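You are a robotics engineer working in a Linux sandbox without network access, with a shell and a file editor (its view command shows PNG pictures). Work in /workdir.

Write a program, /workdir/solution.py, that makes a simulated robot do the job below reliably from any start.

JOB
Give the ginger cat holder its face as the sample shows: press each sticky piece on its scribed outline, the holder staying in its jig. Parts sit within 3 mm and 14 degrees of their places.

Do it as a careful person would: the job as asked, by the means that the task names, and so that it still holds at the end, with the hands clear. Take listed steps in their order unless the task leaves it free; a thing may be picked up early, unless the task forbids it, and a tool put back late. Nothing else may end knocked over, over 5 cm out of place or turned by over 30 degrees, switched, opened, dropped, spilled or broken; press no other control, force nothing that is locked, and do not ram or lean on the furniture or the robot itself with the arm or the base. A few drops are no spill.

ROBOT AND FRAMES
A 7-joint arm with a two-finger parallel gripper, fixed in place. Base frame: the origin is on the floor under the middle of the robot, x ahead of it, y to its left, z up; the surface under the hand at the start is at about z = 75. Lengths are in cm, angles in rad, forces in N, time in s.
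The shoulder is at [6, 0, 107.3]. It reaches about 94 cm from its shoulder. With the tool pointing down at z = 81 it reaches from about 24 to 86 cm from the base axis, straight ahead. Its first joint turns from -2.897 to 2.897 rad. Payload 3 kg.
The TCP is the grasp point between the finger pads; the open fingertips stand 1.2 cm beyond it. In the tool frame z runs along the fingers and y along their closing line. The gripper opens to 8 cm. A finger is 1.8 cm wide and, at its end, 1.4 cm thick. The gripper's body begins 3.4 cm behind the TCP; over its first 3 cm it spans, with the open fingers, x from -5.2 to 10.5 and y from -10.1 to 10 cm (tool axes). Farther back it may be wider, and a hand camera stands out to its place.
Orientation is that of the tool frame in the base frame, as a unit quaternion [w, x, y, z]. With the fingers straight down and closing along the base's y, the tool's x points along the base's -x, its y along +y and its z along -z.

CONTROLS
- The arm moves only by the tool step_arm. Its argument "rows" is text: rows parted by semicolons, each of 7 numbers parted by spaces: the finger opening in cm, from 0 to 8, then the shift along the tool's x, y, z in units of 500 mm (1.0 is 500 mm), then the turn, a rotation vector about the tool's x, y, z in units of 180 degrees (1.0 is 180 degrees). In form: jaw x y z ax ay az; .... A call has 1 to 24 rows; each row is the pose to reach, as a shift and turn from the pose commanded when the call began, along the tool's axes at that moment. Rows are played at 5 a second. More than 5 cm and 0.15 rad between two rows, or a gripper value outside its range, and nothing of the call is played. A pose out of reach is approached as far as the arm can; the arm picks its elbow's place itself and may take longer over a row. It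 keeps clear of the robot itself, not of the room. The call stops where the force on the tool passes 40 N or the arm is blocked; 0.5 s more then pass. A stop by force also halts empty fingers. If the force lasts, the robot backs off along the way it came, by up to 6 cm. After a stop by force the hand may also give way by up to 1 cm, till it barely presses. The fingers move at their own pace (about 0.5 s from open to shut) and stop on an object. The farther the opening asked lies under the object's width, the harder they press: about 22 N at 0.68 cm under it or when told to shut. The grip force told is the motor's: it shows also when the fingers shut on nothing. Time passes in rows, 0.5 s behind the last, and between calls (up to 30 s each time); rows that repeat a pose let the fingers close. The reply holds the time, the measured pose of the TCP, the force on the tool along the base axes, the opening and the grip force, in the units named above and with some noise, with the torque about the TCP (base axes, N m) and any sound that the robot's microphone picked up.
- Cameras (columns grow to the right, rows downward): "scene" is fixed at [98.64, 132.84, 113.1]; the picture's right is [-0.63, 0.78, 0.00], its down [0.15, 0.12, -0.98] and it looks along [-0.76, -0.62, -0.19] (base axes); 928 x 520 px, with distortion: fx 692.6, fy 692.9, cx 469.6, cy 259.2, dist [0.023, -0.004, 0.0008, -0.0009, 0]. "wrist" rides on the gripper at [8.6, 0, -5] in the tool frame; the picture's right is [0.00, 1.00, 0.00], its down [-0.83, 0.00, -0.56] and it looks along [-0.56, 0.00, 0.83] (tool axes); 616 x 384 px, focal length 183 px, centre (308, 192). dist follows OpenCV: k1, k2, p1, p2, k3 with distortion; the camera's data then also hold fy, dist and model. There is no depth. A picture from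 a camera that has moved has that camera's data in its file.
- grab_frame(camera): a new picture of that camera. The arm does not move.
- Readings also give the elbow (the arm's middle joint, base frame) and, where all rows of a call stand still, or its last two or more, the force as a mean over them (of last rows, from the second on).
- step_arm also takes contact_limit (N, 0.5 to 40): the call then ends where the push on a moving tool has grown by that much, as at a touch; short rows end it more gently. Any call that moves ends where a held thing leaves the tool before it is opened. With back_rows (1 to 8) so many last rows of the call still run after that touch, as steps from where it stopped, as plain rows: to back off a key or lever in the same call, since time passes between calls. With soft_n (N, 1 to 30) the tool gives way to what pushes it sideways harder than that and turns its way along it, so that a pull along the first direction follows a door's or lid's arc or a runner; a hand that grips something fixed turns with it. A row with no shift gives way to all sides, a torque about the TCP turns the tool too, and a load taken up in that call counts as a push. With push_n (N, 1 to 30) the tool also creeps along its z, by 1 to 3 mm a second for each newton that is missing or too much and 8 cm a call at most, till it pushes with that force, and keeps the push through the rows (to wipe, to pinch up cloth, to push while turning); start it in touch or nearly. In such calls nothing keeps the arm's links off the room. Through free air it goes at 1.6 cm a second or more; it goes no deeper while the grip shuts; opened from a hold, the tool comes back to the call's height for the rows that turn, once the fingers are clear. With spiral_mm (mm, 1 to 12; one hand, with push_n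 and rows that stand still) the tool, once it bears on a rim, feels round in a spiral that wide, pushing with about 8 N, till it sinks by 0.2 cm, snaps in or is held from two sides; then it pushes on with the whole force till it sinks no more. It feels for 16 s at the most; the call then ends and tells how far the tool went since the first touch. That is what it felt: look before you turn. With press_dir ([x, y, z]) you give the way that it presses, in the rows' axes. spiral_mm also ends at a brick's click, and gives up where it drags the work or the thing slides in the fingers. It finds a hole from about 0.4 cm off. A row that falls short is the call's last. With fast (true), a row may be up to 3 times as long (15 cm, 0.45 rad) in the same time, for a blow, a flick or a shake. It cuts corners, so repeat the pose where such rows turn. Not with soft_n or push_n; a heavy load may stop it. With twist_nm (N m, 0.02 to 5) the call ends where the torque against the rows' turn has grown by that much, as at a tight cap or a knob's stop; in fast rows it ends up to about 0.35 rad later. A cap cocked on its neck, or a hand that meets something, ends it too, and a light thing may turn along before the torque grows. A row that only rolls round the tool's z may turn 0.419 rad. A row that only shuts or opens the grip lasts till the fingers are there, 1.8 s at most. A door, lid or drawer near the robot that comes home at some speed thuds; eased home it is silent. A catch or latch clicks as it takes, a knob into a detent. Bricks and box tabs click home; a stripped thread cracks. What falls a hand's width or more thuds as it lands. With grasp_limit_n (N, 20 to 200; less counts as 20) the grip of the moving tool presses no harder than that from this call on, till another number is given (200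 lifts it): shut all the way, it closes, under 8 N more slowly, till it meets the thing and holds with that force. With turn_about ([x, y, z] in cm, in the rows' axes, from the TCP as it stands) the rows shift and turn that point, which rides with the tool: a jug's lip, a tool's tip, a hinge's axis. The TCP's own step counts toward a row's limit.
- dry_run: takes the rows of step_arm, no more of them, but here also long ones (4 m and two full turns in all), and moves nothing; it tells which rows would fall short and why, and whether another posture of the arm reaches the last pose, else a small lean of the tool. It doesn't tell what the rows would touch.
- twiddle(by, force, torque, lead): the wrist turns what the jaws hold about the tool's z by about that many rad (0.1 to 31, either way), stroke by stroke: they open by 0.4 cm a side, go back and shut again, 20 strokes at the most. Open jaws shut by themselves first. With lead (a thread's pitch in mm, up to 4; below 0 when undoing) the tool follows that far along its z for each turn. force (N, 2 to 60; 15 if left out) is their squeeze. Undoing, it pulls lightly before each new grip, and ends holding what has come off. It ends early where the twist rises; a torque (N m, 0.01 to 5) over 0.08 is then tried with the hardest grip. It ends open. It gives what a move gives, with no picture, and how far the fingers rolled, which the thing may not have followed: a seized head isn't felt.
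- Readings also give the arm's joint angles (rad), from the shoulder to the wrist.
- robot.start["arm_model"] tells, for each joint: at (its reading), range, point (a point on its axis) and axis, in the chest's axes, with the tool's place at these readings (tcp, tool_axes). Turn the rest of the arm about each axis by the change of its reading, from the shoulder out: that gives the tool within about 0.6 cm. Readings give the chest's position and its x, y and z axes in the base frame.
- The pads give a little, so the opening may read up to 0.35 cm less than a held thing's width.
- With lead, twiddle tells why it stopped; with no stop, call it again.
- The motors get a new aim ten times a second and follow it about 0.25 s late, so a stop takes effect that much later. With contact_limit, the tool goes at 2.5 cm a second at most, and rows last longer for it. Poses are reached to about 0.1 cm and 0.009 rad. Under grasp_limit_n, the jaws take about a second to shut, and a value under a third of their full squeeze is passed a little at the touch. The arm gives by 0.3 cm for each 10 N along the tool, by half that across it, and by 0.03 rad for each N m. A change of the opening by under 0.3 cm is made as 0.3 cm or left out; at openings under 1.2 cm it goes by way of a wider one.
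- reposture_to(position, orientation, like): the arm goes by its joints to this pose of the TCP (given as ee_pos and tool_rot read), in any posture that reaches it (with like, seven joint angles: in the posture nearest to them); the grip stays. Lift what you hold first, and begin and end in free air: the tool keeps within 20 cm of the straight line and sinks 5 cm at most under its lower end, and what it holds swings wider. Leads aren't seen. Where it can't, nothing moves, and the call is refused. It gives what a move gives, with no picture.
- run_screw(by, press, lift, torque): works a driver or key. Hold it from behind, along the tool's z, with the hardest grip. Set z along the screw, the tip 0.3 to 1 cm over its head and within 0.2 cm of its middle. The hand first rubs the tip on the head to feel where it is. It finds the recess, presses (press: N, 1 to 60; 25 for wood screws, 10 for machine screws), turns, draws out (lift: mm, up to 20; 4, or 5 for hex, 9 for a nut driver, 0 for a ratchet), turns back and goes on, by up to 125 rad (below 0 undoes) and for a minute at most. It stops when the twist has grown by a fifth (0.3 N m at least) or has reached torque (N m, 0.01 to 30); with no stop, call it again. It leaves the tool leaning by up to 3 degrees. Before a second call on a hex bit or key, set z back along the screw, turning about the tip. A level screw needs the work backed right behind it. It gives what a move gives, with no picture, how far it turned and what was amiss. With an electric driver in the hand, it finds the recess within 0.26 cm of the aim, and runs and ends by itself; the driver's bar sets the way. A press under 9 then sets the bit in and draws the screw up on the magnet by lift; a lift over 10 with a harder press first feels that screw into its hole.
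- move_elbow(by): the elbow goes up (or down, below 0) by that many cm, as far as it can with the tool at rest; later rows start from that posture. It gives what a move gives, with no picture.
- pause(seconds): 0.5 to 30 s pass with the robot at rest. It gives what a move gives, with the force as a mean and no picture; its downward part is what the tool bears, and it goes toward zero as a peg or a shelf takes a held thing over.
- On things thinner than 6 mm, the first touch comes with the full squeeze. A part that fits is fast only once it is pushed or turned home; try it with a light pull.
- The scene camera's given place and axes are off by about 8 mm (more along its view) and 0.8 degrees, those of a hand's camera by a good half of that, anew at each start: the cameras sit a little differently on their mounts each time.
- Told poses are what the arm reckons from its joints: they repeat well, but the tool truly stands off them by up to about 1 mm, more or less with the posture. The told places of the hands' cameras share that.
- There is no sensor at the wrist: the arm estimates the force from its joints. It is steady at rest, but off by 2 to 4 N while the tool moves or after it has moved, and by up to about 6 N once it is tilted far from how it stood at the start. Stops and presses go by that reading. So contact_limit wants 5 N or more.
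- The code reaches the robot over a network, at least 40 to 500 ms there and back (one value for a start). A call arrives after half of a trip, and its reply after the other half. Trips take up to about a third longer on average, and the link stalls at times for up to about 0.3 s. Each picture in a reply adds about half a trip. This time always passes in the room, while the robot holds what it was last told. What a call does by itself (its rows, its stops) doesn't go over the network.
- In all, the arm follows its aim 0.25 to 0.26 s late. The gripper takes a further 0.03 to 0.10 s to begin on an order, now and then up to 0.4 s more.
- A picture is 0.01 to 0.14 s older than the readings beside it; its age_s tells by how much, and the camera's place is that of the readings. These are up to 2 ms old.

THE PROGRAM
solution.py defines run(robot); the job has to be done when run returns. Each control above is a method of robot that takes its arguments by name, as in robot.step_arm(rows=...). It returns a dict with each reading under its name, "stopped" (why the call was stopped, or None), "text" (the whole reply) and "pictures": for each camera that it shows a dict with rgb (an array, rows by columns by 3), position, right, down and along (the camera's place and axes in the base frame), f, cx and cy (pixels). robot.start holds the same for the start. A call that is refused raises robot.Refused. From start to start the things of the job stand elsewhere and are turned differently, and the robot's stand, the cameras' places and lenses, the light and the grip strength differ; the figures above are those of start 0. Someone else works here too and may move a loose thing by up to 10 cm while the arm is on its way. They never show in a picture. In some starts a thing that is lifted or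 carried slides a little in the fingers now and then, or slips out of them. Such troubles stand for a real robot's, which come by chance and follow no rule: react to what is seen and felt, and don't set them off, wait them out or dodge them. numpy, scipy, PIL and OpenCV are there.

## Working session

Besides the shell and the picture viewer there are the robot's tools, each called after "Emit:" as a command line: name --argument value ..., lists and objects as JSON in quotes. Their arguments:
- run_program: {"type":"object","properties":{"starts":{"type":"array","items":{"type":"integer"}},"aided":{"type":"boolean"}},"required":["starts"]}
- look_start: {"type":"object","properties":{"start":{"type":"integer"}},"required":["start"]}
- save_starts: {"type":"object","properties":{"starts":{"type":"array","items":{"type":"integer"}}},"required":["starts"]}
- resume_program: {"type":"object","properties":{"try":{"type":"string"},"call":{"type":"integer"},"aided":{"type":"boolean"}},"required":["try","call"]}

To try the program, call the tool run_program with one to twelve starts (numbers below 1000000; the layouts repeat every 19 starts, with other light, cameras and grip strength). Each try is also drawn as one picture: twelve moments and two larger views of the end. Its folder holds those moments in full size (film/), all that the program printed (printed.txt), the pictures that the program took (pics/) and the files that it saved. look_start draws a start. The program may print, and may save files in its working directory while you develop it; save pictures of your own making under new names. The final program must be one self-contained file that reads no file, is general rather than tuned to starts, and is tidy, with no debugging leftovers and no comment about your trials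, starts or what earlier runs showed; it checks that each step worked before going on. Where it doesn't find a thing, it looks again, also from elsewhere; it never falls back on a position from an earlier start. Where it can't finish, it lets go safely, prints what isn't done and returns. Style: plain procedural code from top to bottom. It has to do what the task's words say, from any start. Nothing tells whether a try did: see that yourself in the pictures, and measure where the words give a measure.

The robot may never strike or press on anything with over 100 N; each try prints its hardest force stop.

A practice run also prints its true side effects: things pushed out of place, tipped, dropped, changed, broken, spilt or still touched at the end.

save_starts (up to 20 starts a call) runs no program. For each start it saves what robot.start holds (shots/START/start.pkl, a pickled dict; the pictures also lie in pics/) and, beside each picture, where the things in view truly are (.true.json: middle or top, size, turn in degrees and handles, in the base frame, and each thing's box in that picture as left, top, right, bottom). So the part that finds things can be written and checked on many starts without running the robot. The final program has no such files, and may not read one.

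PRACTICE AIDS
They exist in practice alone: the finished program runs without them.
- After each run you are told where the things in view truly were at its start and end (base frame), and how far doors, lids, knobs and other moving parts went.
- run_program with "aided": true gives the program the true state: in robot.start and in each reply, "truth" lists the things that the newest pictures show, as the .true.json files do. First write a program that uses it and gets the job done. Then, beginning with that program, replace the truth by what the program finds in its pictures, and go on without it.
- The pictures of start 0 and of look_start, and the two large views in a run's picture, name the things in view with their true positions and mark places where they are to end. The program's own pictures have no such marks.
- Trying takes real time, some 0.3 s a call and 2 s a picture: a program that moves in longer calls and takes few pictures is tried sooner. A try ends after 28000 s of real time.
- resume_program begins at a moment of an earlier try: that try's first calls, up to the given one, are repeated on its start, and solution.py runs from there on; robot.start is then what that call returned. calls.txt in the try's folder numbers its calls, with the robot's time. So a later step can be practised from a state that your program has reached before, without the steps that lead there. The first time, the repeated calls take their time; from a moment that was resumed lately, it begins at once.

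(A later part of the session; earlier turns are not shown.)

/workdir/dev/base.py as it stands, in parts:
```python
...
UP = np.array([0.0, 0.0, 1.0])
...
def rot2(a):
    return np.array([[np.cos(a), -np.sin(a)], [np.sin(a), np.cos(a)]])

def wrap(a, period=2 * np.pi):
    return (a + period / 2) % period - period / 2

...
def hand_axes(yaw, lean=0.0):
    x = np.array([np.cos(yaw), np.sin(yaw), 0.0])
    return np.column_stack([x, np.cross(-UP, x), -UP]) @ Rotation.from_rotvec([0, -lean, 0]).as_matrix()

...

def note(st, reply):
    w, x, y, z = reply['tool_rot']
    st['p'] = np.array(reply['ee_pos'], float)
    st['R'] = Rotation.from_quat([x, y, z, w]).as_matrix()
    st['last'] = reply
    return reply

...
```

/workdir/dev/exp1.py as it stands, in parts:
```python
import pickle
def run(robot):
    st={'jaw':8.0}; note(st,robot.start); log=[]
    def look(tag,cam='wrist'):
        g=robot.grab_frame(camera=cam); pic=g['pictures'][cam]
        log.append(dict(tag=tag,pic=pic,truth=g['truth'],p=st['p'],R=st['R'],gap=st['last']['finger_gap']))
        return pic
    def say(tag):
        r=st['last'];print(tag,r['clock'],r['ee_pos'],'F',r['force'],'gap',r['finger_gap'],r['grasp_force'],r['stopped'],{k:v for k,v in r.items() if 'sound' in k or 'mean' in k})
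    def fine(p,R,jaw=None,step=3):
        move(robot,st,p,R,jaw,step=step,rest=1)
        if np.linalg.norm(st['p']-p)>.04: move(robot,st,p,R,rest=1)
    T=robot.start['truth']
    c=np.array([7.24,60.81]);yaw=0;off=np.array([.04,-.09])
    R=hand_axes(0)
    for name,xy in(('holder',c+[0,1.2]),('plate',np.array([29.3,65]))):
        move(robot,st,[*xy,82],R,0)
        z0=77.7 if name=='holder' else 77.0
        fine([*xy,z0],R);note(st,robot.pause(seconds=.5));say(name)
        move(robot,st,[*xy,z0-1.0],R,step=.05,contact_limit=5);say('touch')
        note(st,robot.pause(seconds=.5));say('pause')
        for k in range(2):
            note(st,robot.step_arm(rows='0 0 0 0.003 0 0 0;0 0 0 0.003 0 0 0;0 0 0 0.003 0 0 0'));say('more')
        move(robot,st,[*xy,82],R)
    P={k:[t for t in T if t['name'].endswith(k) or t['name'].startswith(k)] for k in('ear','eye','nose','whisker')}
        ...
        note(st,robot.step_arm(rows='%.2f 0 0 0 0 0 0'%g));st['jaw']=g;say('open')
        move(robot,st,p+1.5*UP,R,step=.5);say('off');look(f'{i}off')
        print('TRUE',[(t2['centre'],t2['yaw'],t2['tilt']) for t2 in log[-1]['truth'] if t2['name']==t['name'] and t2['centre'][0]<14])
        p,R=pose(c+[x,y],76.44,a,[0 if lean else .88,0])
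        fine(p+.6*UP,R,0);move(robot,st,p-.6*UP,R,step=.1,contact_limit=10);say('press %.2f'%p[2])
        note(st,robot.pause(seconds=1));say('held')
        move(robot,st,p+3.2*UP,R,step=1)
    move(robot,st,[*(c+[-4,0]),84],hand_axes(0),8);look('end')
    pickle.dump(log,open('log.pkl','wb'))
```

View /workdir/runs/005_start0/film.png

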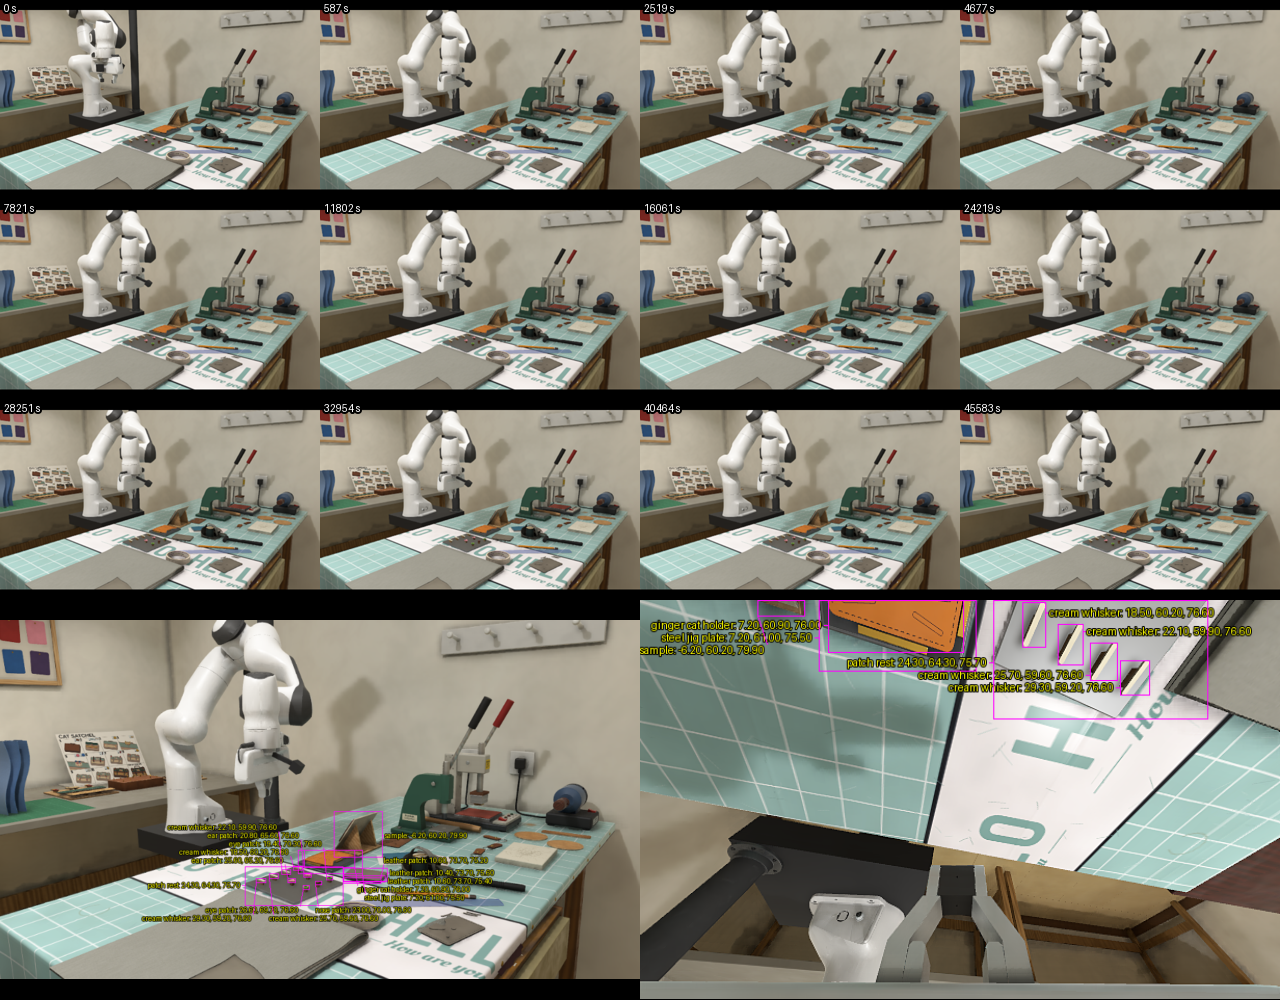

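```bash
cd /workdir
python3 - <<'E'
s=open('dev/base.py').read()
s=s[:s.index('def note(')]+'''def command(robot, st, control, **arguments):
    st['calls'] = st.get('calls', 0) + 1
    if st['calls'] > 400:
        raise RuntimeError('too many calls')
    reply = getattr(robot, control)(**arguments)
    return note(st, reply) if 'ee_pos' in reply else reply

def note(st, reply):
    w, x, y, z = reply['tool_rot']
    st['p'] = np.array(reply['ee_pos'], float)
    st['R'] = Rotation.from_quat([x, y, z, w]).as_matrix()
    st['last'] = reply
    return reply

def wrist_yaw(p, yaw):
    middle = np.arctan2(p[1], p[0] - 6) + np.radians(225)
    return middle + wrap(yaw - middle)

def move(robot, st, p, R, jaw=None, step=3.0, rest=0, **options):
    if jaw is not None:
        st['jaw'] = jaw
    p = np.asarray(p, float)
    ends = np.array([[*q, wrist_yaw(q, np.arctan2(A[1, 0], A[0, 0])), np.arcsin(-A[2, 0])] for q, A in ((st['p'], st['R']), (p, R))])
    way = ends[1] - ends[0]
    n = int(max(1, np.ceil(np.linalg.norm(way[:3]) / step), np.ceil(np.linalg.norm(way[3:]) / 0.13)))
    path = [ends[0] + way * min(k / n, 1) for k in range(1, n + rest + 1)]
    for first in range(0, len(path), 22):
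        rows = []
        for q in path[first:first + 22]:
            shift = st['R'].T @ (q[:3] - st['p'])
            turn = Rotation.from_matrix(st['R'].T @ hand_axes(*q[3:])).as_rotvec()
            rows.append(' '.join('%.6f' % v for v in (st['jaw'], *shift / 50, *turn / np.pi)))
        reply = command(robot, st, 'step_arm', rows=';'.join(rows), **options)
        if reply['stopped']:
            break
        if np.linalg.norm(st['p'] - q[:3]) > 1.5:
            raise RuntimeError('fell short: ' + reply['text'])
    return reply
'''
s=s.replace("Rotation.from_rotvec([0, -lean, 0])","Rotation.from_rotvec([0, -lean, 0])")
open('dev/base.py','w').write(s)
import sys;sys.path.insert(0,'dev')
from base import *
print(hand_axes(0,np.radians(20)).round(2))
E
```

```text
[[ 0.94  0.   -0.34]
 [ 0.   -1.    0.  ]
 [-0.34  0.   -0.94]]
```

```bash
cd /workdir; python3 - <<'E'
s=open('dev/exp1.py').read()
s=s.replace("    R=hand_axes(0)\n","    R=hand_axes(0)\n    move(robot,st,[*c,92],R)\n")
s=s.replace("def run(robot):\n    st={'jaw':8.0}; note(st,robot.start); log=[]","def run(robot):\n    log=[]\n    try: go(robot,log)\n    finally: pickle.dump(log,open('log.pkl','wb'))\ndef go(robot,log):\n    st={'jaw':8.0}; note(st,robot.start)")
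s=s.replace("    pickle.dump(log,open('log.pkl','wb'))\n","") if False else s
open('dev/exp1.py','w').write(s)
E
cat dev/base.py dev/exp1.py > solution.py; grep -n "while" solution.py
```

```text
(no output)
```

Emit:
run_program --starts '[0]' --aided true

```text
start 0: the program ran to its end; ended at 293 s after 226 calls; force stops 0; side effects: none; picture: runs/006_start0/film.png
truly, at the start (base frame, cm): nose patch middle [23.0, 70.0, 76.6], turned -5.0 degrees; eye patch middle [19.4, 70.3, 76.6], turned -5.0 degrees; eye patch middle [26.6, 69.7, 76.6], turned -5.0 degrees; ear patch middle [20.8, 65.6, 76.6], turned -5.0 degrees; ear patch middle [25.6, 65.2, 76.6], turned -5.0 degrees; cream whisker middle [18.5, 60.2, 76.6], turned 85.0 degrees; cream whisker middle [22.1, 59.9, 76.6], turned 85.0 degrees; cream whisker middle [25.7, 59.6, 76.6], turned 85.0 degrees; cream whisker middle [29.3, 59.2, 76.6], turned 85.0 degrees; ginger cat holder middle [7.2, 60.9, 76.0], turned 0.0 degrees; patch rest middle [24.3, 64.3, 75.7], turned -5.0 degrees; steel jig plate middle [7.2, 61.0, 75.5], turned 0.0 degrees; sample middle [-6.2, 60.2, 79.9], turned 0.0 degrees
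truly, at the end (base frame, cm): nose patch middle [7.1, 59.5, 76.4], turned 1.0 degrees; eye patch middle [5.3, 61.6, 76.4], turned -15.0 degrees; eye patch middle [9.1, 61.6, 76.4], turned 16.0 degrees; ear patch middle [26.5, 64.5, 76.3], turned 83.0 degrees; ear patch middle [25.5, 65.1, 76.5], turned -7.0 degrees; cream whisker middle [4.6, 58.0, 76.4], turned -166.0 degrees; cream whisker middle [10.1, 57.9, 76.4], turned 166.0 degrees; cream whisker middle [4.3, 59.7, 76.4], turned 169.0 degrees; cream whisker middle [10.2, 59.8, 76.4], turned 11.0 degrees; ginger cat holder middle [7.3, 60.9, 76.0], turned 0.0 degrees; steel jig plate middle [7.2, 61.0, 75.5], turned 0.0 degrees; sample middle [-6.2, 60.2, 79.9], turned 0.0 degrees; leather patch middle [10.4, 73.7, 75.6], turned -165.0 degrees; leather patch middle [10.2, 73.8, 75.3], turned -166.0 degrees; leather patch middle [10.6, 73.7, 75.4], turned -164.0 degrees; leather patch middle [10.2, 73.7, 75.1], turned -165.0 degrees
, as far along as the tool got {}
held 226.7 [10.01, 57.96, 77.73] F [-1.2, 1.1, -0.7] gap 0.0 16.2 None {'mean force': [-1.33, 1.17, -0.71]}
7 down 234.7 [25.97, 60.62, 77.91] F [-2.4, 1.5, -0.2] gap 1.5 0.0 None {}
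shut 236.4 [25.96, 60.62, 77.91] F [-2.2, 1.5, -0.2] gap 0.36 21.8 None {'mean force': [-2.29, 1.55, -0.16]}
up 237.8 [25.86, 60.59, 80.86] F [-0.8, 1.1, -1.6] gap 0.36 22.1 None {}
over 241.0 [3.19, 59.81, 80.96] F [-1.6, 1.1, -3.0] gap 0.36 22.0 None {}
set 77.67 247.2 [3.15, 59.96, 77.69] F [0.4, 1.0, -1.7] gap 0.36 21.8 stopped in row 12: the force on the tool changed by as much as was asked; the commanded pose now lies on the row's line, as far along as the tool got {}
open 248.6 [3.14, 59.91, 77.64] F [-0.2, 0.9, -2.1] gap 0.72 0.0 None {'mean force': [0.05, 0.82, -2.21]}
off 250.0 [3.15, 59.83, 79.23] F [-0.6, 1.6, -2.9] gap 0.72 0.0 None {}
TRUE [([4.6, 58.0, 76.4], -165.0, 0), ([10.1, 58.0, 76.4], 166.0, 0), ([4.4, 59.7, 76.4], 170.0, 0)]
press 77.91 255.3 [3.78, 59.78, 77.94] F [-0.8, 0.9, -0.5] gap 0.0 16.5 stopped in row 12: the force on the tool changed by as much as was asked; the commanded pose now lies on the row's line, as far along as the tool got {}
held 256.9 [3.78, 59.79, 77.94] F [-0.8, 1.3, -0.7] gap 0.0 16.1 None {'mean force': [-0.8, 1.18, -0.7]}
8 down 264.9 [29.49, 60.74, 77.61] F [0.2, 1.0, -1.0] gap 1.5 0.1 None {}
shut 266.6 [29.49, 60.74, 77.62] F [0.2, 1.0, -1.0] gap 0.36 21.6 None {'mean force': [0.22, 1.0, -0.96]}
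up 268.0 [29.49, 60.71, 80.59] F [0.5, 0.2, -1.4] gap 0.36 22.1 None {}
over 270.9 [11.8, 60.09, 80.63] F [0.2, 1.9, -0.6] gap 0.36 22.3 None {}
set 77.44 277.0 [11.79, 60.04, 77.45] F [-2.4, 0.0, 0.2] gap 0.36 21.7 stopped in row 13: the force on the tool changed by as much as was asked; the commanded pose now lies on the row's line, as far along as the tool got {}
open 278.1 [11.79, 60.04, 77.45] F [-2.1, 0.4, -0.9] gap 0.72 0.1 None {'mean force': [-2.24, 0.43, -0.78]}
off 279.3 [11.76, 59.93, 78.96] F [-0.4, 1.4, -2.7] gap 0.72 0.1 None {}
TRUE [([4.6, 58.0, 76.4], -165.0, 0), ([10.1, 57.9, 76.4], 166.0, 0), ([4.3, 59.7, 76.4], 169.0, 0), ([10.2, 59.7, 76.4], 11.0, 0)]
press 77.68 283.6 [10.25, 59.74, 77.75] F [-0.7, 1.8, -1.2] gap 0.0 16.2 stopped in row 12: the force on the tool changed by as much as was asked; the commanded pose now lies on the row's line, as far along as the tool got {}
held 285.2 [10.24, 59.75, 77.75] F [-0.5, 2.3, -1.8] gap 0.0 16.4 None {'mean force': [-0.46, 2.11, -1.7]}
```

```bash
cd /workdir; cat runs/006_start0/printed.txt | sed 's/ None {}//; s/gap //' | cut -c1-170
```

```text
holder 11.1 [7.26, 62.02, 77.7] F [-0.4, 1.3, -1.0] 0.0 17.2 None {'mean force': [-0.43, 1.3, -0.95]}
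touch 14.0 [7.25, 61.98, 77.43] F [-0.3, 1.1, -0.9] 0.0 17.3 stopped in row 11: the force on the tool changed by as much as was asked; the commanded pose now lies on the 
pause 15.1 [7.25, 61.99, 77.43] F [-0.3, 1.3, -1.2] 0.0 17.2 None {'mean force': [-0.35, 1.22, -1.17]}
more 16.4 [7.23, 62.1, 77.44] F [-0.4, 0.4, 2.6] 0.0 17.5 None {'mean force': [-0.35, 0.36, 2.36]}
more 17.6 [7.23, 62.11, 77.44] F [-0.1, -1.6, 5.1] 0.0 17.2 None {'mean force': [-0.09, -1.57, 5.17]}
plate 24.3 [29.3, 65.02, 76.99] F [-0.6, 1.9, -1.9] 0.0 17.0 None {'mean force': [-0.63, 1.97, -1.89]}
touch 26.8 [29.28, 65.01, 76.79] F [-1.1, 2.2, -1.1] 0.0 16.9 stopped in row 9: the force on the tool changed by as much as was asked; the commanded pose now lies on the 
pause 27.9 [29.29, 65.02, 76.79] F [-0.5, 2.5, -1.6] 0.0 17.3 None {'mean force': [-0.65, 2.5, -1.59]}
more 29.2 [29.29, 65.02, 76.79] F [-1.2, 1.0, 2.4] 0.0 16.9 None {'mean force': [-1.15, 1.1, 1.94]}
more 30.4 [29.29, 65.03, 76.79] F [-1.5, -0.1, 4.3] 0.0 17.0 None {'mean force': [-1.52, -0.07, 4.37]}
0 down 36.4 [20.75, 65.49, 77.85] F [1.7, 0.0, -2.4] 2.41 0.2
shut 38.0 [20.75, 65.51, 77.87] F [1.8, 0.4, -2.3] 0.2 21.7 None {'mean force': [1.79, 0.11, -2.32]}
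up 39.5 [20.74, 65.44, 80.91] F [-0.2, 0.7, -1.9] 0.2 21.6
over 42.0 [3.18, 63.61, 80.96] F [-0.2, 1.4, -4.1] 0.2 21.8
set 77.67 47.0 [3.21, 63.66, 78.21] F [0.3, 0.2, 0.1] 0.2 22.4 stopped in row 7: the force on the tool changed by as much as was asked; the commanded pose now lies on the
open 48.3 [3.06, 63.68, 78.21] F [-0.5, 0.5, -1.8] 0.6 0.1 None {'mean force': [-0.4, 0.56, -1.58]}
off 49.4 [3.24, 63.51, 79.15] F [-0.2, -0.9, -1.8] 0.6 0.0
TRUE [([2.9, 63.4, 77.9], 4.0, 103)]
press 77.91 54.3 [2.92, 63.38, 78.13] F [0.7, -1.1, -0.7] 0.2 21.7 stopped in row 10: the force on the tool changed by as much as was asked; the commanded pose now lies o
held 56.0 [2.91, 63.39, 78.14] F [0.5, -0.5, -0.7] 0.2 21.7 None {'mean force': [0.58, -0.66, -0.73]}
1 down 63.3 [25.65, 65.25, 78.14] F [1.0, 2.1, 2.8] 2.39 0.0 stopped in row 4: the force on the tool changed by as much as was asked; the commanded pose now lies on the r
shut 64.9 [25.65, 65.24, 78.09] F [0.8, 1.5, -0.1] 0.0 17.0 None {'mean force': [0.9, 1.78, 0.65]}
up 66.4 [25.67, 65.17, 80.99] F [-0.3, -0.5, -0.8] 0.0 17.5
over 68.6 [11.25, 63.64, 80.73] F [0.5, 1.9, -3.1] 0.0 16.8
set 77.44 74.7 [11.21, 63.54, 77.44] F [1.0, 1.1, 0.2] 0.0 16.9 stopped in row 13: the force on the tool changed by as much as was asked; the commanded pose now lies on t
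open 75.7 [11.2, 63.57, 77.44] F [0.9, 1.0, -0.3] 0.4 0.0 None {'mean force': [1.11, 1.22, 0.1]}
off 77.2 [11.11, 63.64, 78.92] F [1.3, 1.0, -1.2] 0.4 0.1
TRUE []
press 77.68 82.5 [11.17, 63.37, 77.42] F [-0.1, 0.8, 5.9] 0.0 17.0
held 84.1 [11.17, 63.37, 77.42] F [-0.2, 0.8, 5.9] 0.0 17.8 None {'mean force': [-0.14, 0.75, 5.91]}
2 down 90.7 [23.07, 69.89, 77.61] F [-1.1, 1.3, -0.9] 2.0 0.0
shut 92.4 [23.07, 69.89, 77.62] F [-0.9, 1.5, -1.0] 0.92 21.5 None {'mean force': [-0.97, 1.38, -0.99]}
up 93.8 [23.05, 69.91, 80.64] F [0.6, 0.0, -1.8] 0.92 21.8
over 96.5 [7.26, 59.46, 80.59] F [0.5, 2.3, -2.4] 0.92 22.2
set 77.44 102.5 [7.2, 59.47, 77.45] F [-0.8, 1.0, -1.7] 0.92 21.8 stopped in row 11: the force on the tool changed by as much as was asked; the commanded pose now lies on
open 103.8 [7.21, 59.47, 77.45] F [-0.9, 0.7, -2.5] 1.33 0.2 None {'mean force': [-0.95, 0.8, -2.29]}
off 105.1 [7.15, 59.41, 78.91] F [0.2, 1.4, -2.1] 1.33 0.1
TRUE [([6.9, 59.5, 76.4], 0.0, 0)]
press 77.68 110.6 [7.23, 59.61, 77.72] F [-0.4, 1.5, -0.4] 0.0 16.2 stopped in row 12: the force on the tool changed by as much as was asked; the commanded pose now lies 
held 112.2 [7.25, 59.62, 77.73] F [-0.6, 2.2, -1.1] 0.0 16.5 None {'mean force': [-0.62, 2.06, -1.0]}
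3 down 118.2 [19.44, 70.17, 77.66] F [-1.3, 2.7, -2.5] 2.3 0.0
shut 119.8 [19.45, 70.18, 77.67] F [-1.4, 2.2, -2.6] 1.14 21.5 None {'mean force': [-1.42, 2.35, -2.59]}
up 121.3 [19.44, 70.17, 80.63] F [-0.6, 2.1, -4.2] 1.14 22.1
over 123.7 [5.56, 61.55, 80.62] F [-0.8, 0.8, -0.3] 1.14 22.0
set 77.44 129.6 [5.46, 61.5, 77.53] F [-0.8, -0.4, -0.8] 1.14 22.2 stopped in row 11: the force on the tool changed by as much as was asked; the commanded pose now lies o
open 130.6 [5.46, 61.5, 77.52] F [-0.9, -0.1, -1.5] 1.55 0.0 None {'mean force': [-0.84, -0.12, -1.44]}
off 131.8 [5.4, 61.5, 78.92] F [-1.6, 0.0, -0.5] 1.55 0.0
TRUE [([5.2, 61.6, 76.4], -15.0, 0)]
press 77.68 137.2 [5.42, 61.56, 77.74] F [-0.1, -0.1, 0.0] 0.0 17.2 stopped in row 12: the force on the tool changed by as much as was asked; the commanded pose now lies 
held 138.8 [5.42, 61.57, 77.74] F [-0.2, 0.4, -0.7] 0.0 17.6 None {'mean force': [-0.21, 0.35, -0.63]}
4 down 146.1 [26.56, 69.6, 77.7] F [-0.8, 0.7, -2.1] 2.3 0.1
shut 147.8 [26.66, 69.58, 77.74] F [-1.1, 0.6, -3.0] 1.14 21.7 None {'mean force': [-1.12, 0.62, -2.72]}
up 149.2 [26.59, 69.56, 80.68] F [-1.7, 1.8, -3.1] 1.14 22.5
over 151.9 [9.16, 61.49, 80.68] F [-0.4, 0.8, -3.4] 1.14 21.5
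set 77.44 157.6 [9.11, 61.52, 77.53] F [-0.8, 1.8, -1.4] 1.14 22.3 stopped in row 11: the force on the tool changed by as much as was asked; the commanded pose now lies o
open 158.9 [9.11, 61.52, 77.54] F [-0.8, 1.8, -1.6] 1.55 0.0 None {'mean force': [-0.79, 1.87, -1.57]}
off 160.2 [9.06, 61.44, 78.91] F [-1.4, 1.0, -2.3] 1.55 0.0
TRUE [([5.2, 61.7, 76.4], -15.0, 0), ([9.0, 61.6, 76.4], 16.0, 0)]
press 77.68 164.7 [9.02, 61.59, 77.72] F [-0.3, 1.1, -0.5] 0.0 17.4 stopped in row 13: the force on the tool changed by as much as was asked; the commanded pose now lies 
held 166.3 [9.02, 61.6, 77.72] F [-0.1, 1.6, -1.4] 0.0 17.1 None {'mean force': [-0.2, 1.48, -1.28]}
5 down 174.9 [18.52, 60.14, 77.6] F [-1.4, 0.9, -0.9] 1.5 0.1
shut 176.6 [18.52, 60.13, 77.6] F [-1.5, 0.9, -0.8] 0.36 22.4 None {'mean force': [-1.45, 0.91, -0.84]}
up 178.0 [18.56, 60.12, 80.63] F [-0.5, 0.4, -2.5] 0.36 22.2
over 181.6 [4.4, 58.02, 80.59] F [-0.7, 1.6, -2.1] 0.36 22.0
set 77.44 187.6 [4.46, 58.02, 77.41] F [-1.2, -0.2, 3.6] 0.36 22.1
open 189.4 [4.45, 58.02, 77.42] F [-1.3, 1.6, -1.4] 0.72 0.1 None {'mean force': [-1.27, 1.6, -1.15]}
off 190.8 [4.42, 57.98, 78.68] F [-2.3, 1.6, -1.5] 0.72 0.0
TRUE [([4.5, 58.0, 76.4], -166.0, 0)]
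press 77.68 195.1 [4.45, 57.98, 77.72] F [-1.3, 0.0, 0.5] 0.0 16.4 stopped in row 12: the force on the tool changed by as much as was asked; the commanded pose now lies o
held 196.7 [4.45, 58.0, 77.72] F [-1.3, 0.6, 0.0] 0.0 16.5 None {'mean force': [-1.35, 0.35, 0.01]}
6 down 205.5 [22.15, 59.83, 77.63] F [0.1, 1.9, -1.4] 1.5 0.1
shut 207.2 [22.15, 59.83, 77.64] F [0.0, 1.8, -1.5] 0.36 22.0 None {'mean force': [0.03, 1.88, -1.49]}
up 208.6 [22.15, 59.83, 80.65] F [0.0, 0.4, -1.1] 0.36 22.2
over 211.5 [10.08, 57.99, 80.6] F [-0.7, 0.7, -1.7] 0.36 21.7
set 77.44 217.6 [10.05, 57.97, 77.43] F [-1.0, 1.2, 0.3] 0.36 22.0 stopped in row 11: the force on the tool changed by as much as was asked; the commanded pose now lies o
open 218.9 [10.04, 57.97, 77.44] F [-1.2, 1.7, -0.2] 0.72 0.1 None {'mean force': [-1.17, 1.56, -0.1]}
off 220.4 [10.1, 57.99, 78.87] F [-1.0, 0.3, -2.3] 0.72 0.2
TRUE [([4.5, 58.1, 76.4], -166.0, 0), ([10.1, 58.0, 76.4], 166.0, 0)]
press 77.68 225.1 [10.01, 57.96, 77.73] F [-1.4, 1.0, -0.8] 0.0 16.6 stopped in row 9: the force on the tool changed by as much as was asked; the commanded pose now lies 
held 226.7 [10.01, 57.96, 77.73] F [-1.2, 1.1, -0.7] 0.0 16.2 None {'mean force': [-1.33, 1.17, -0.71]}
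7 down 234.7 [25.97, 60.62, 77.91] F [-2.4, 1.5, -0.2] 1.5 0.0
shut 236.4 [25.96, 60.62, 77.91] F [-2.2, 1.5, -0.2] 0.36 21.8 None {'mean force': [-2.29, 1.55, -0.16]}
up 237.8 [25.86, 60.59, 80.86] F [-0.8, 1.1, -1.6] 0.36 22.1
over 241.0 [3.19, 59.81, 80.96] F [-1.6, 1.1, -3.0] 0.36 22.0
set 77.67 247.2 [3.15, 59.96, 77.69] F [0.4, 1.0, -1.7] 0.36 21.8 stopped in row 12: the force on the tool changed by as much as was asked; the commanded pose now lies on
open 248.6 [3.14, 59.91, 77.64] F [-0.2, 0.9, -2.1] 0.72 0.0 None {'mean force': [0.05, 0.82, -2.21]}
off 250.0 [3.15, 59.83, 79.23] F [-0.6, 1.6, -2.9] 0.72 0.0
TRUE [([4.6, 58.0, 76.4], -165.0, 0), ([10.1, 58.0, 76.4], 166.0, 0), ([4.4, 59.7, 76.4], 170.0, 0)]
press 77.91 255.3 [3.78, 59.78, 77.94] F [-0.8, 0.9, -0.5] 0.0 16.5 stopped in row 12: the force on the tool changed by as much as was asked; the commanded pose now lies 
held 256.9 [3.78, 59.79, 77.94] F [-0.8, 1.3, -0.7] 0.0 16.1 None {'mean force': [-0.8, 1.18, -0.7]}
8 down 264.9 [29.49, 60.74, 77.61] F [0.2, 1.0, -1.0] 1.5 0.1
shut 266.6 [29.49, 60.74, 77.62] F [0.2, 1.0, -1.0] 0.36 21.6 None {'mean force': [0.22, 1.0, -0.96]}
up 268.0 [29.49, 60.71, 80.59] F [0.5, 0.2, -1.4] 0.36 22.1
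over 270.9 [11.8, 60.09, 80.63] F [0.2, 1.9, -0.6] 0.36 22.3
set 77.44 277.0 [11.79, 60.04, 77.45] F [-2.4, 0.0, 0.2] 0.36 21.7 stopped in row 13: the force on the tool changed by as much as was asked; the commanded pose now lies o
open 278.1 [11.79, 60.04, 77.45] F [-2.1, 0.4, -0.9] 0.72 0.1 None {'mean force': [-2.24, 0.43, -0.78]}
off 279.3 [11.76, 59.93, 78.96] F [-0.4, 1.4, -2.7] 0.72 0.1
TRUE [([4.6, 58.0, 76.4], -165.0, 0), ([10.1, 57.9, 76.4], 166.0, 0), ([4.3, 59.7, 76.4], 169.0, 0), ([10.2, 59.7, 76.4], 11.0, 0)]
press 77.68 283.6 [10.25, 59.74, 77.75] F [-0.7, 1.8, -1.2] 0.0 16.2 stopped in row 12: the force on the tool changed by as much as was asked; the commanded pose now lies
held 285.2 [10.24, 59.75, 77.75] F [-0.5, 2.3, -1.8] 0.0 16.4 None {'mean force': [-0.46, 2.11, -1.7]}
```

```bash
cd /workdir; cat > dev/crop.py <<'E'
import sys,pickle,cv2,numpy as np
log=pickle.load(open(sys.argv[1]+'/log.pkl','rb'));tags=sys.argv[3:];cols=int(sys.argv[2])
ims=[]
for t in tags:
    for l in log:
        if l['tag']==t:
            im=cv2.resize(l['pic']['rgb'][215:305,258:358],None,fx=3.6,fy=3.6,interpolation=cv2.INTER_CUBIC)
            im=np.uint8(255*(im/255.)**.7)
            cv2.putText(im,t,(5,20),0,.7,(255,255,0),2);ims.append(im)
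while len(ims)%cols: ims.append(ims[0]*0)
cv2.imwrite('pics/a.png',np.vstack([np.hstack(ims[k:k+cols]) for k in range(0,len(ims),cols)])[...,::-1])
E
python3 dev/crop.py runs/006_start0 5 0down 0shut 0off 1hover 1down 2down 2shut 2over 2low 3over 5down 5over 7down 7over 8over
```

```text
(no output)
```

View /workdir/pics/a.png

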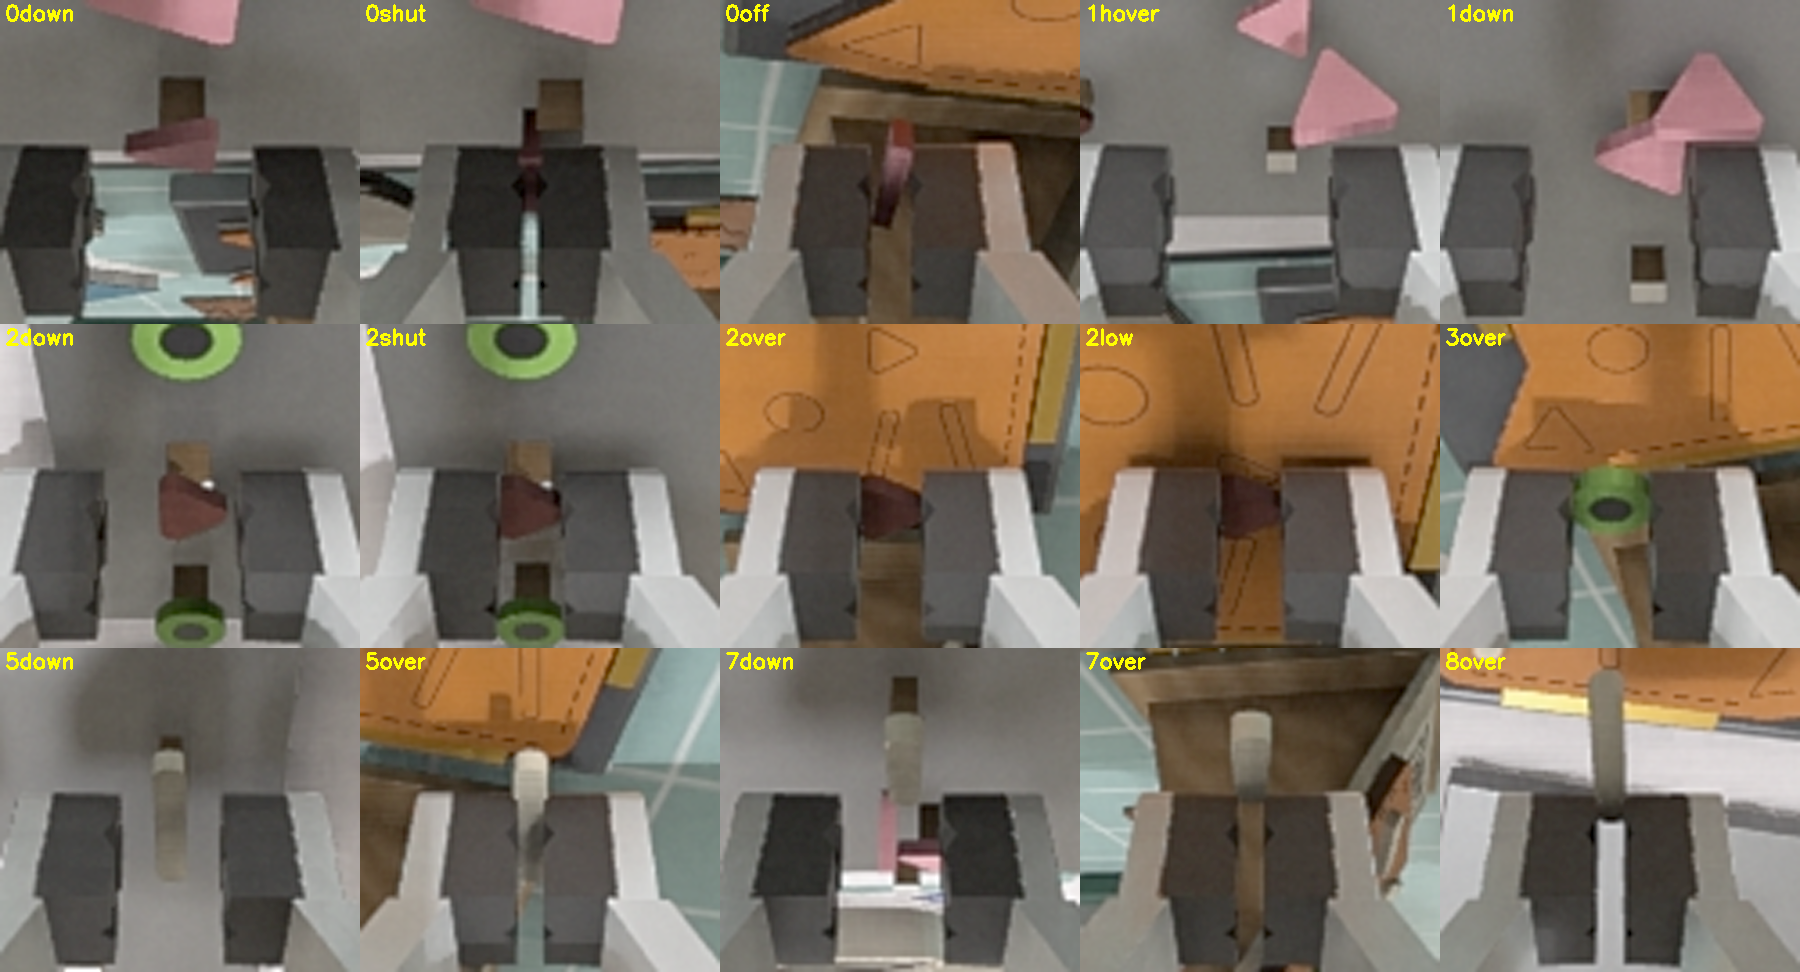

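```bash
cd /workdir
cat > dev/exp2.py <<'E'
import pickle
def run(robot):
    log=[]
    try: go(robot,log)
    finally: pickle.dump(log,open('log.pkl','wb'))
def go(robot,log):
    st={'jaw':8.0}; note(st,robot.start)
    def look(tag,name,near):
        g=robot.grab_frame(camera='wrist'); pic=g['pictures']['wrist']
        log.append(dict(tag=tag,pic=pic,truth=g['truth'],p=st['p'],R=st['R'],gap=st['last']['finger_gap']))
        c=[t for t in g['truth'] if t['name']==name]
        t=min(c,key=lambda t:np.linalg.norm(np.array(t['centre'][:2])-near[:2])) if c else None
        r=st['last'];print(tag,r['ee_pos'],'F',r['force'],'gap',r['finger_gap'],r['grasp_force'],bool(r['stopped']),t and (t['centre'],t['yaw'],t['tilt']))
        return t
    def fine(p,R,jaw=None,step=3):
        move(robot,st,p,R,jaw,step=step,rest=1)
        if np.linalg.norm(st['p']-p)>.05: move(robot,st,p,R,rest=1)
    def jaw(g):
        st['jaw']=g;command(robot,st,'step_arm',rows='%.2f 0 0 0 0 0 0;%.2f 0 0 0 0 0 0'%(g,g))
    def pose(xy,z,a,k,lean):
        R=hand_axes(np.radians(a),np.radians(lean))
        return np.array([*(xy+rot2(np.radians(a))@k),z])-R@[.88,0,1.22],R
    T=robot.start['truth']
    c=np.array([7.24,60.81]);off=np.array([.04,-.09])
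    move(robot,st,[22,62,90],hand_axes(0),2.4)
    P={k:[t for t in T if t['name'].endswith(k) or t['name'].startswith(k)] for k in('ear','eye','nose','whisker')}
    for e,tests in ((0,[(20,.4,-.1,1.1),(20,.4,-.03,1.1),(20,.4,-.1,0),(20,.4,.04,1.1)]),(1,[(0,.88,0,1.1),(0,.88,.1,1.1),(0,.88,0,0)])):
        t=P['ear'][e]
        for k,(lean,kx,dz,g) in enumerate(tests):
            p,R=pose(np.array(t['centre'][:2])+off,76.37+dz,t['yaw'],[kx,0],lean)
            if k==0: move(robot,st,p+3*UP,R,2.4)
            fine(p,R,step=.5);jaw(g);move(robot,st,p+1*UP,R,step=.5,rest=2)
            t2=look(f'e{e}{k} {lean} {dz} {g}','ear patch',p)
            if t2['tilt']>15 or t2['centre'][2]<77: jaw(2.4);break
            move(robot,st,p,R,step=.3,contact_limit=6);jaw(2.4)
            t=look('  back','ear patch',p)
            if t['tilt']>5:break
        move(robot,st,p+4*UP,R)
    t=P['eye'][0]
    p,R=pose(np.array(t['centre'][:2])+off,76.37-.05,0,[.88,0],0)
    move(robot,st,p+3*UP,R,2.3);fine(p,R,step=1);jaw(1.0);move(robot,st,p+3*UP,R)
    xy=c+[1.8,.69];p,R=pose(xy,76.24,0,[.88,0],0)
    move(robot,st,p+3*UP,R);fine(p,R,step=.7);jaw(2.0);move(robot,st,p+1.2*UP,R)
    t=look('laid','eye patch',p)
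    for F in (0,4,8,16):
        xy=np.array(t['centre'][:2])+off
        if F:
            p,R=pose(xy,76.5,0,[.88,0],0);fine(p+.2*UP,R,0);move(robot,st,p-F*.043*UP,R,step=.2,rest=5);print('pressed',st['last']['force'],st['last'].get('mean force'));move(robot,st,p+.9*UP,R)
        p,R=pose(xy+[1.75,0],76.28,0,[.88,0],0)
        move(robot,st,p+1.1*UP,R,0);fine(p,R,step=.5);f0=st['last']['force'];move(robot,st,p-[.45,0,0],R,step=.1,rest=2);print('push',f0,'->',st['last']['force'],np.round(st['p']-p,2))
        move(robot,st,p,R);move(robot,st,p+1.1*UP,R)
        t=look(f'after {F}','eye patch',p)
    xy=np.array(t['centre'][:2])+off;p,R=pose(xy,76.24,0,[.88,0],0)
    move(robot,st,p+1.1*UP,R,2.3);fine(p,R,step=.5);jaw(0);move(robot,st,p+1*UP,R,step=.2,rest=2);look('relift','eye patch',p)
    jaw(2.3);move(robot,st,p+5*UP,R)
E
cat dev/base.py dev/exp2.py > solution.py
```

```text
(no output)
```

Emit:
run_program --starts '[0]' --aided true

```text
start 0: the program ran to its end; ended at 133 s after 117 calls; force stops 1, the hardest at 40 N; side effects: none; picture: runs/007_start0/film.png
truly, at the start (base frame, cm): nose patch middle [23.0, 70.0, 76.6], turned -5.0 degrees; eye patch middle [19.4, 70.3, 76.6], turned -5.0 degrees; eye patch middle [26.6, 69.7, 76.6], turned -5.0 degrees; ear patch middle [20.8, 65.6, 76.6], turned -5.0 degrees; ear patch middle [25.6, 65.2, 76.6], turned -5.0 degrees; cream whisker middle [18.5, 60.2, 76.6], turned 85.0 degrees; cream whisker middle [22.1, 59.9, 76.6], turned 85.0 degrees; cream whisker middle [25.7, 59.6, 76.6], turned 85.0 degrees; cream whisker middle [29.3, 59.2, 76.6], turned 85.0 degrees; ginger cat holder middle [7.2, 60.9, 76.0], turned 0.0 degrees; patch rest middle [24.3, 64.3, 75.7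], turned -5.0 degrees; steel jig plate middle [7.2, 61.0, 75.5], turned 0.0 degrees; sample middle [-6.2, 60.2, 79.9], turned 0.0 degrees
truly, at the end (base frame, cm): nose patch middle [23.0, 70.0, 76.6], turned -5.0 degrees; eye patch middle [7.8, 61.7, 76.4], turned -7.0 degrees; eye patch middle [26.6, 69.7, 76.6], turned -5.0 degrees; ear patch middle [20.7, 65.7, 76.5], turned -2.0 degrees; ear patch middle [25.5, 65.3, 76.5], turned -6.0 degrees; cream whisker middle [18.5, 60.2, 76.6], turned 85.0 degrees; cream whisker middle [22.1, 59.9, 76.6], turned 85.0 degrees; cream whisker middle [25.7, 59.6, 76.6], turned 85.0 degrees; cream whisker middle [29.3, 59.3, 76.6], turned 85.0 degrees; ginger cat holder middle [7.2, 61.0, 76.0], turned 0.0 degrees; steel jig plate middle [7.2, 61.0, 75.5], turned 0.0 degrees; leather patch middle [10.4, 73.7, 75.6], turned -165.0 degrees; leather patch middle [10.6, 73.7, 75.4], turned -164.0 degrees; leather patch middle [10.2, 73.8, 75.3], turned -166.0 degrees; leather patch middle [10.6, 73.7, 75.2], turned -163.0 degrees; sample middle [-6.2, 60.2, 79.9], turned 0.0 degrees
e00 20 -0.1 1.1 [20.82, 65.52, 78.78] F [0.3, -0.3, -2.4] gap 1.31 6.0 False ([20.8, 65.6, 77.6], -4.0, 1)
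  back [20.75, 65.47, 77.7] F [-0.5, -0.5, -1.7] gap 2.41 0.1 False ([20.7, 65.6, 76.5], -5.0, 0)
e01 20 -0.03 1.1 [20.82, 65.52, 78.78] F [0.0, 0.9, -2.8] gap 1.31 6.3 False ([20.9, 65.6, 77.6], -5.0, 0)
  back [20.68, 65.5, 77.75] F [-1.0, 0.4, -1.2] gap 2.41 0.0 False ([20.8, 65.6, 76.5], -5.0, 0)
e02 20 -0.1 0 [20.88, 65.53, 78.71] F [0.8, 0.6, -2.7] gap 1.25 21.7 False ([20.8, 65.6, 77.6], -5.0, 0)
  back [20.79, 65.52, 77.69] F [0.6, 1.0, -1.4] gap 2.35 0.1 False ([20.7, 65.6, 76.5], -5.0, 0)
e03 20 0.04 1.1 [20.76, 65.5, 78.85] F [1.2, 0.2, -2.2] gap 1.05 0.0 True ([20.7, 65.7, 76.5], -2.0, 0)
e10 0 0 1.1 [25.63, 65.09, 78.59] F [-0.9, 0.3, -2.6] gap 1.31 5.4 False ([25.5, 65.2, 77.5], -5.0, 0)
  back [25.63, 65.13, 77.58] F [0.2, -0.4, -1.2] gap 2.41 0.1 False ([25.5, 65.3, 76.5], -5.0, 0)
e11 0 0.1 1.1 [25.51, 65.23, 78.7] F [2.0, 1.3, -1.0] gap 1.31 6.2 False ([25.5, 65.3, 77.6], -5.0, 1)
  back [25.46, 65.26, 77.66] F [0.2, 0.9, -0.9] gap 2.41 0.0 False ([25.5, 65.3, 76.5], -5.0, 0)
e12 0 0 0 [25.55, 65.2, 78.56] F [-0.2, 1.9, -1.2] gap 1.26 22.1 False ([25.5, 65.3, 77.6], -6.0, 2)
  back [25.55, 65.22, 77.61] F [-1.0, 0.8, -1.5] gap 2.37 0.0 False ([25.5, 65.3, 76.5], -6.0, 0)
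laid [9.09, 61.52, 78.6] F [1.1, 1.3, -0.8] gap 2.04 0.1 False ([9.0, 61.6, 76.4], -5.0, 0)
push [0.2, 0.5, -1.7] -> [-0.2, 0.5, -1.5] [-0.46  0.06 -0.03]
after 0 [10.85, 61.45, 78.59] F [-1.1, 0.0, -1.4] gap 0.0 15.1 False ([8.7, 61.6, 76.4], -5.0, 0)
pressed [0.0, -0.5, 2.3] [-0.04, -0.69, 2.38]
push [1.0, 0.5, -1.3] -> [1.2, 1.6, -1.9] [-0.52  0.02 -0.04]
after 4 [10.48, 61.48, 78.59] F [0.7, 0.9, -1.6] gap 0.0 15.6 False ([8.3, 61.6, 76.4], -6.0, 0)
pressed [0.3, -2.2, 3.5] [0.31, -2.48, 3.73]
push [0.5, 0.6, -1.6] -> [1.1, 1.2, -1.7] [-0.36  0.01  0.03]
after 8 [10.11, 61.54, 78.56] F [0.7, 1.6, -2.8] gap 0.0 15.2 False ([8.1, 61.6, 76.4], -7.0, 0)
pressed [0.2, 0.4, -1.4] [0.13, -2.12, 8.71]
push [-0.2, 3.4, -2.7] -> [0.4, 2.9, -3.3] [-0.49  0.02 -0.01]
after 16 [9.84, 61.59, 78.58] F [0.3, 2.8, -2.9] gap 0.0 0.1 False ([7.8, 61.8, 76.4], -8.0, 0)
relift [7.81, 61.67, 78.44] F [-2.3, 1.6, -0.8] gap 1.2 22.4 False ([7.8, 61.7, 77.4], -7.0, 1)
```

```bash
cd /workdir; head -c 1800 runs/007_start0/printed.txt
```

```text
e00 20 -0.1 1.1 [20.82, 65.52, 78.78] F [0.3, -0.3, -2.4] gap 1.31 6.0 False ([20.8, 65.6, 77.6], -4.0, 1)
  back [20.75, 65.47, 77.7] F [-0.5, -0.5, -1.7] gap 2.41 0.1 False ([20.7, 65.6, 76.5], -5.0, 0)
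e01 20 -0.03 1.1 [20.82, 65.52, 78.78] F [0.0, 0.9, -2.8] gap 1.31 6.3 False ([20.9, 65.6, 77.6], -5.0, 0)
  back [20.68, 65.5, 77.75] F [-1.0, 0.4, -1.2] gap 2.41 0.0 False ([20.8, 65.6, 76.5], -5.0, 0)
e02 20 -0.1 0 [20.88, 65.53, 78.71] F [0.8, 0.6, -2.7] gap 1.25 21.7 False ([20.8, 65.6, 77.6], -5.0, 0)
  back [20.79, 65.52, 77.69] F [0.6, 1.0, -1.4] gap 2.35 0.1 False ([20.7, 65.6, 76.5], -5.0, 0)
e03 20 0.04 1.1 [20.76, 65.5, 78.85] F [1.2, 0.2, -2.2] gap 1.05 0.0 True ([20.7, 65.7, 76.5], -2.0, 0)
e10 0 0 1.1 [25.63, 65.09, 78.59] F [-0.9, 0.3, -2.6] gap 1.31 5.4 False ([25.5, 65.2, 77.5], -5.0, 0)
  back [25.63, 65.13, 77.58] F [0.2, -0.4, -1.2] gap 2.41 0.1 False ([25.5, 65.3, 76.5], -5.0, 0)
e11 0 0.1 1.1 [25.51, 65.23, 78.7] F [2.0, 1.3, -1.0] gap 1.31 6.2 False ([25.5, 65.3, 77.6], -5.0, 1)
  back [25.46, 65.26, 77.66] F [0.2, 0.9, -0.9] gap 2.41 0.0 False ([25.5, 65.3, 76.5], -5.0, 0)
e12 0 0 0 [25.55, 65.2, 78.56] F [-0.2, 1.9, -1.2] gap 1.26 22.1 False ([25.5, 65.3, 77.6], -6.0, 2)
  back [25.55, 65.22, 77.61] F [-1.0, 0.8, -1.5] gap 2.37 0.0 False ([25.5, 65.3, 76.5], -6.0, 0)
laid [9.09, 61.52, 78.6] F [1.1, 1.3, -0.8] gap 2.04 0.1 False ([9.0, 61.6, 76.4], -5.0, 0)
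push [0.2, 0.5, -1.7] -> [-0.2, 0.5, -1.5] [-0.46  0.06 -0.03]
after 0 [10.85, 61.45, 78.59] F [-1.1, 0.0, -1.4] gap 0.0 15.1 False ([8.7, 61.6, 76.4], -5.0, 0)
pressed [0.0, -0.5, 2.3] [-0.04, -0.69, 2.38]
push [1.0, 0.5, -1.3] -> [1.2, 1.6, -1.9] [-0.52  0.02 -0.04]
after 4 [10.48, 61.48, 78.59] F [0.7, 0.9, -1.6] gap 0.0 15.6 False ([8.3, 61.6, 76.4], -6.0, 0)
pressed [0.3, -2.2, 3.5] [0
```

```bash
cd /workdir; grep -v -E "^[0-9]+ [0-9.]+ s (step_arm|grab_frame|pause)$" runs/007_start0/calls.txt | head
python3 - <<'E'
s=open('dev/exp2.py').read()
s=s[:s.index("    for e,tests in")]+'''    t=P['eye'][0]
    p,R=pose(np.array(t['centre'][:2])+off,76.37-.02,0,[.88,0],0)
    move(robot,st,p+3*UP,R,2.3);fine(p,R,step=1);jaw(1.0);move(robot,st,p+3*UP,R)
    xy=c+[1.8,.69];p,R=pose(xy,76.22,0,[.88,0],0)
    move(robot,st,p+3*UP,R);fine(p,R,step=.7);jaw(2.0);move(robot,st,p+1.2*UP,R)
    t=look('laid','eye patch',p)
    for F,n in ((3,6),(6,6),(10,6),(15,10),(20,15),(28,22)):
        q=p+.3*UP;fine(q+.25*UP,R,0)
        r=command(robot,st,'step_arm',rows=';'.join(['0 0 0 0 0 0 0']*n),push_n=F);print('PRESS',F,r['text'].replace('\\n',' | ')[:330] if F in(3,15) else (r['clock'],r['ee_pos'],r['force'],r.get('mean force'),r['stopped']), {k:v for k,v in r.items() if 'sound' in k or 'hear' in k})
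        command(robot,st,'step_arm',rows='0 0 0 -.008 0 0 0;0 0 0 -.016 0 0 0;0 0 0 -.024 0 0 0')
        move(robot,st,p+.8*UP,R,2.2);fine(p+.04*UP,R,step=.4);jaw(1.0);move(robot,st,p+.5*UP,R,step=.1,rest=2)
        t=look(f'lift after {F}','eye patch',p);print('   holder',[(h['centre'],h['tilt']) for h in log[-1]['truth'] if h['name']=='ginger cat holder'],st['last']['stopped'])
        fine(p+.04*UP,R,step=.15);jaw(2.0);move(robot,st,p+1*UP,R)
    move(robot,st,p+5*UP,R);look('end','eye patch',p)
'''
open('dev/exp3.py','w').write(s)
E
cat dev/base.py dev/exp3.py > solution.py
```

```text
(no output)
```

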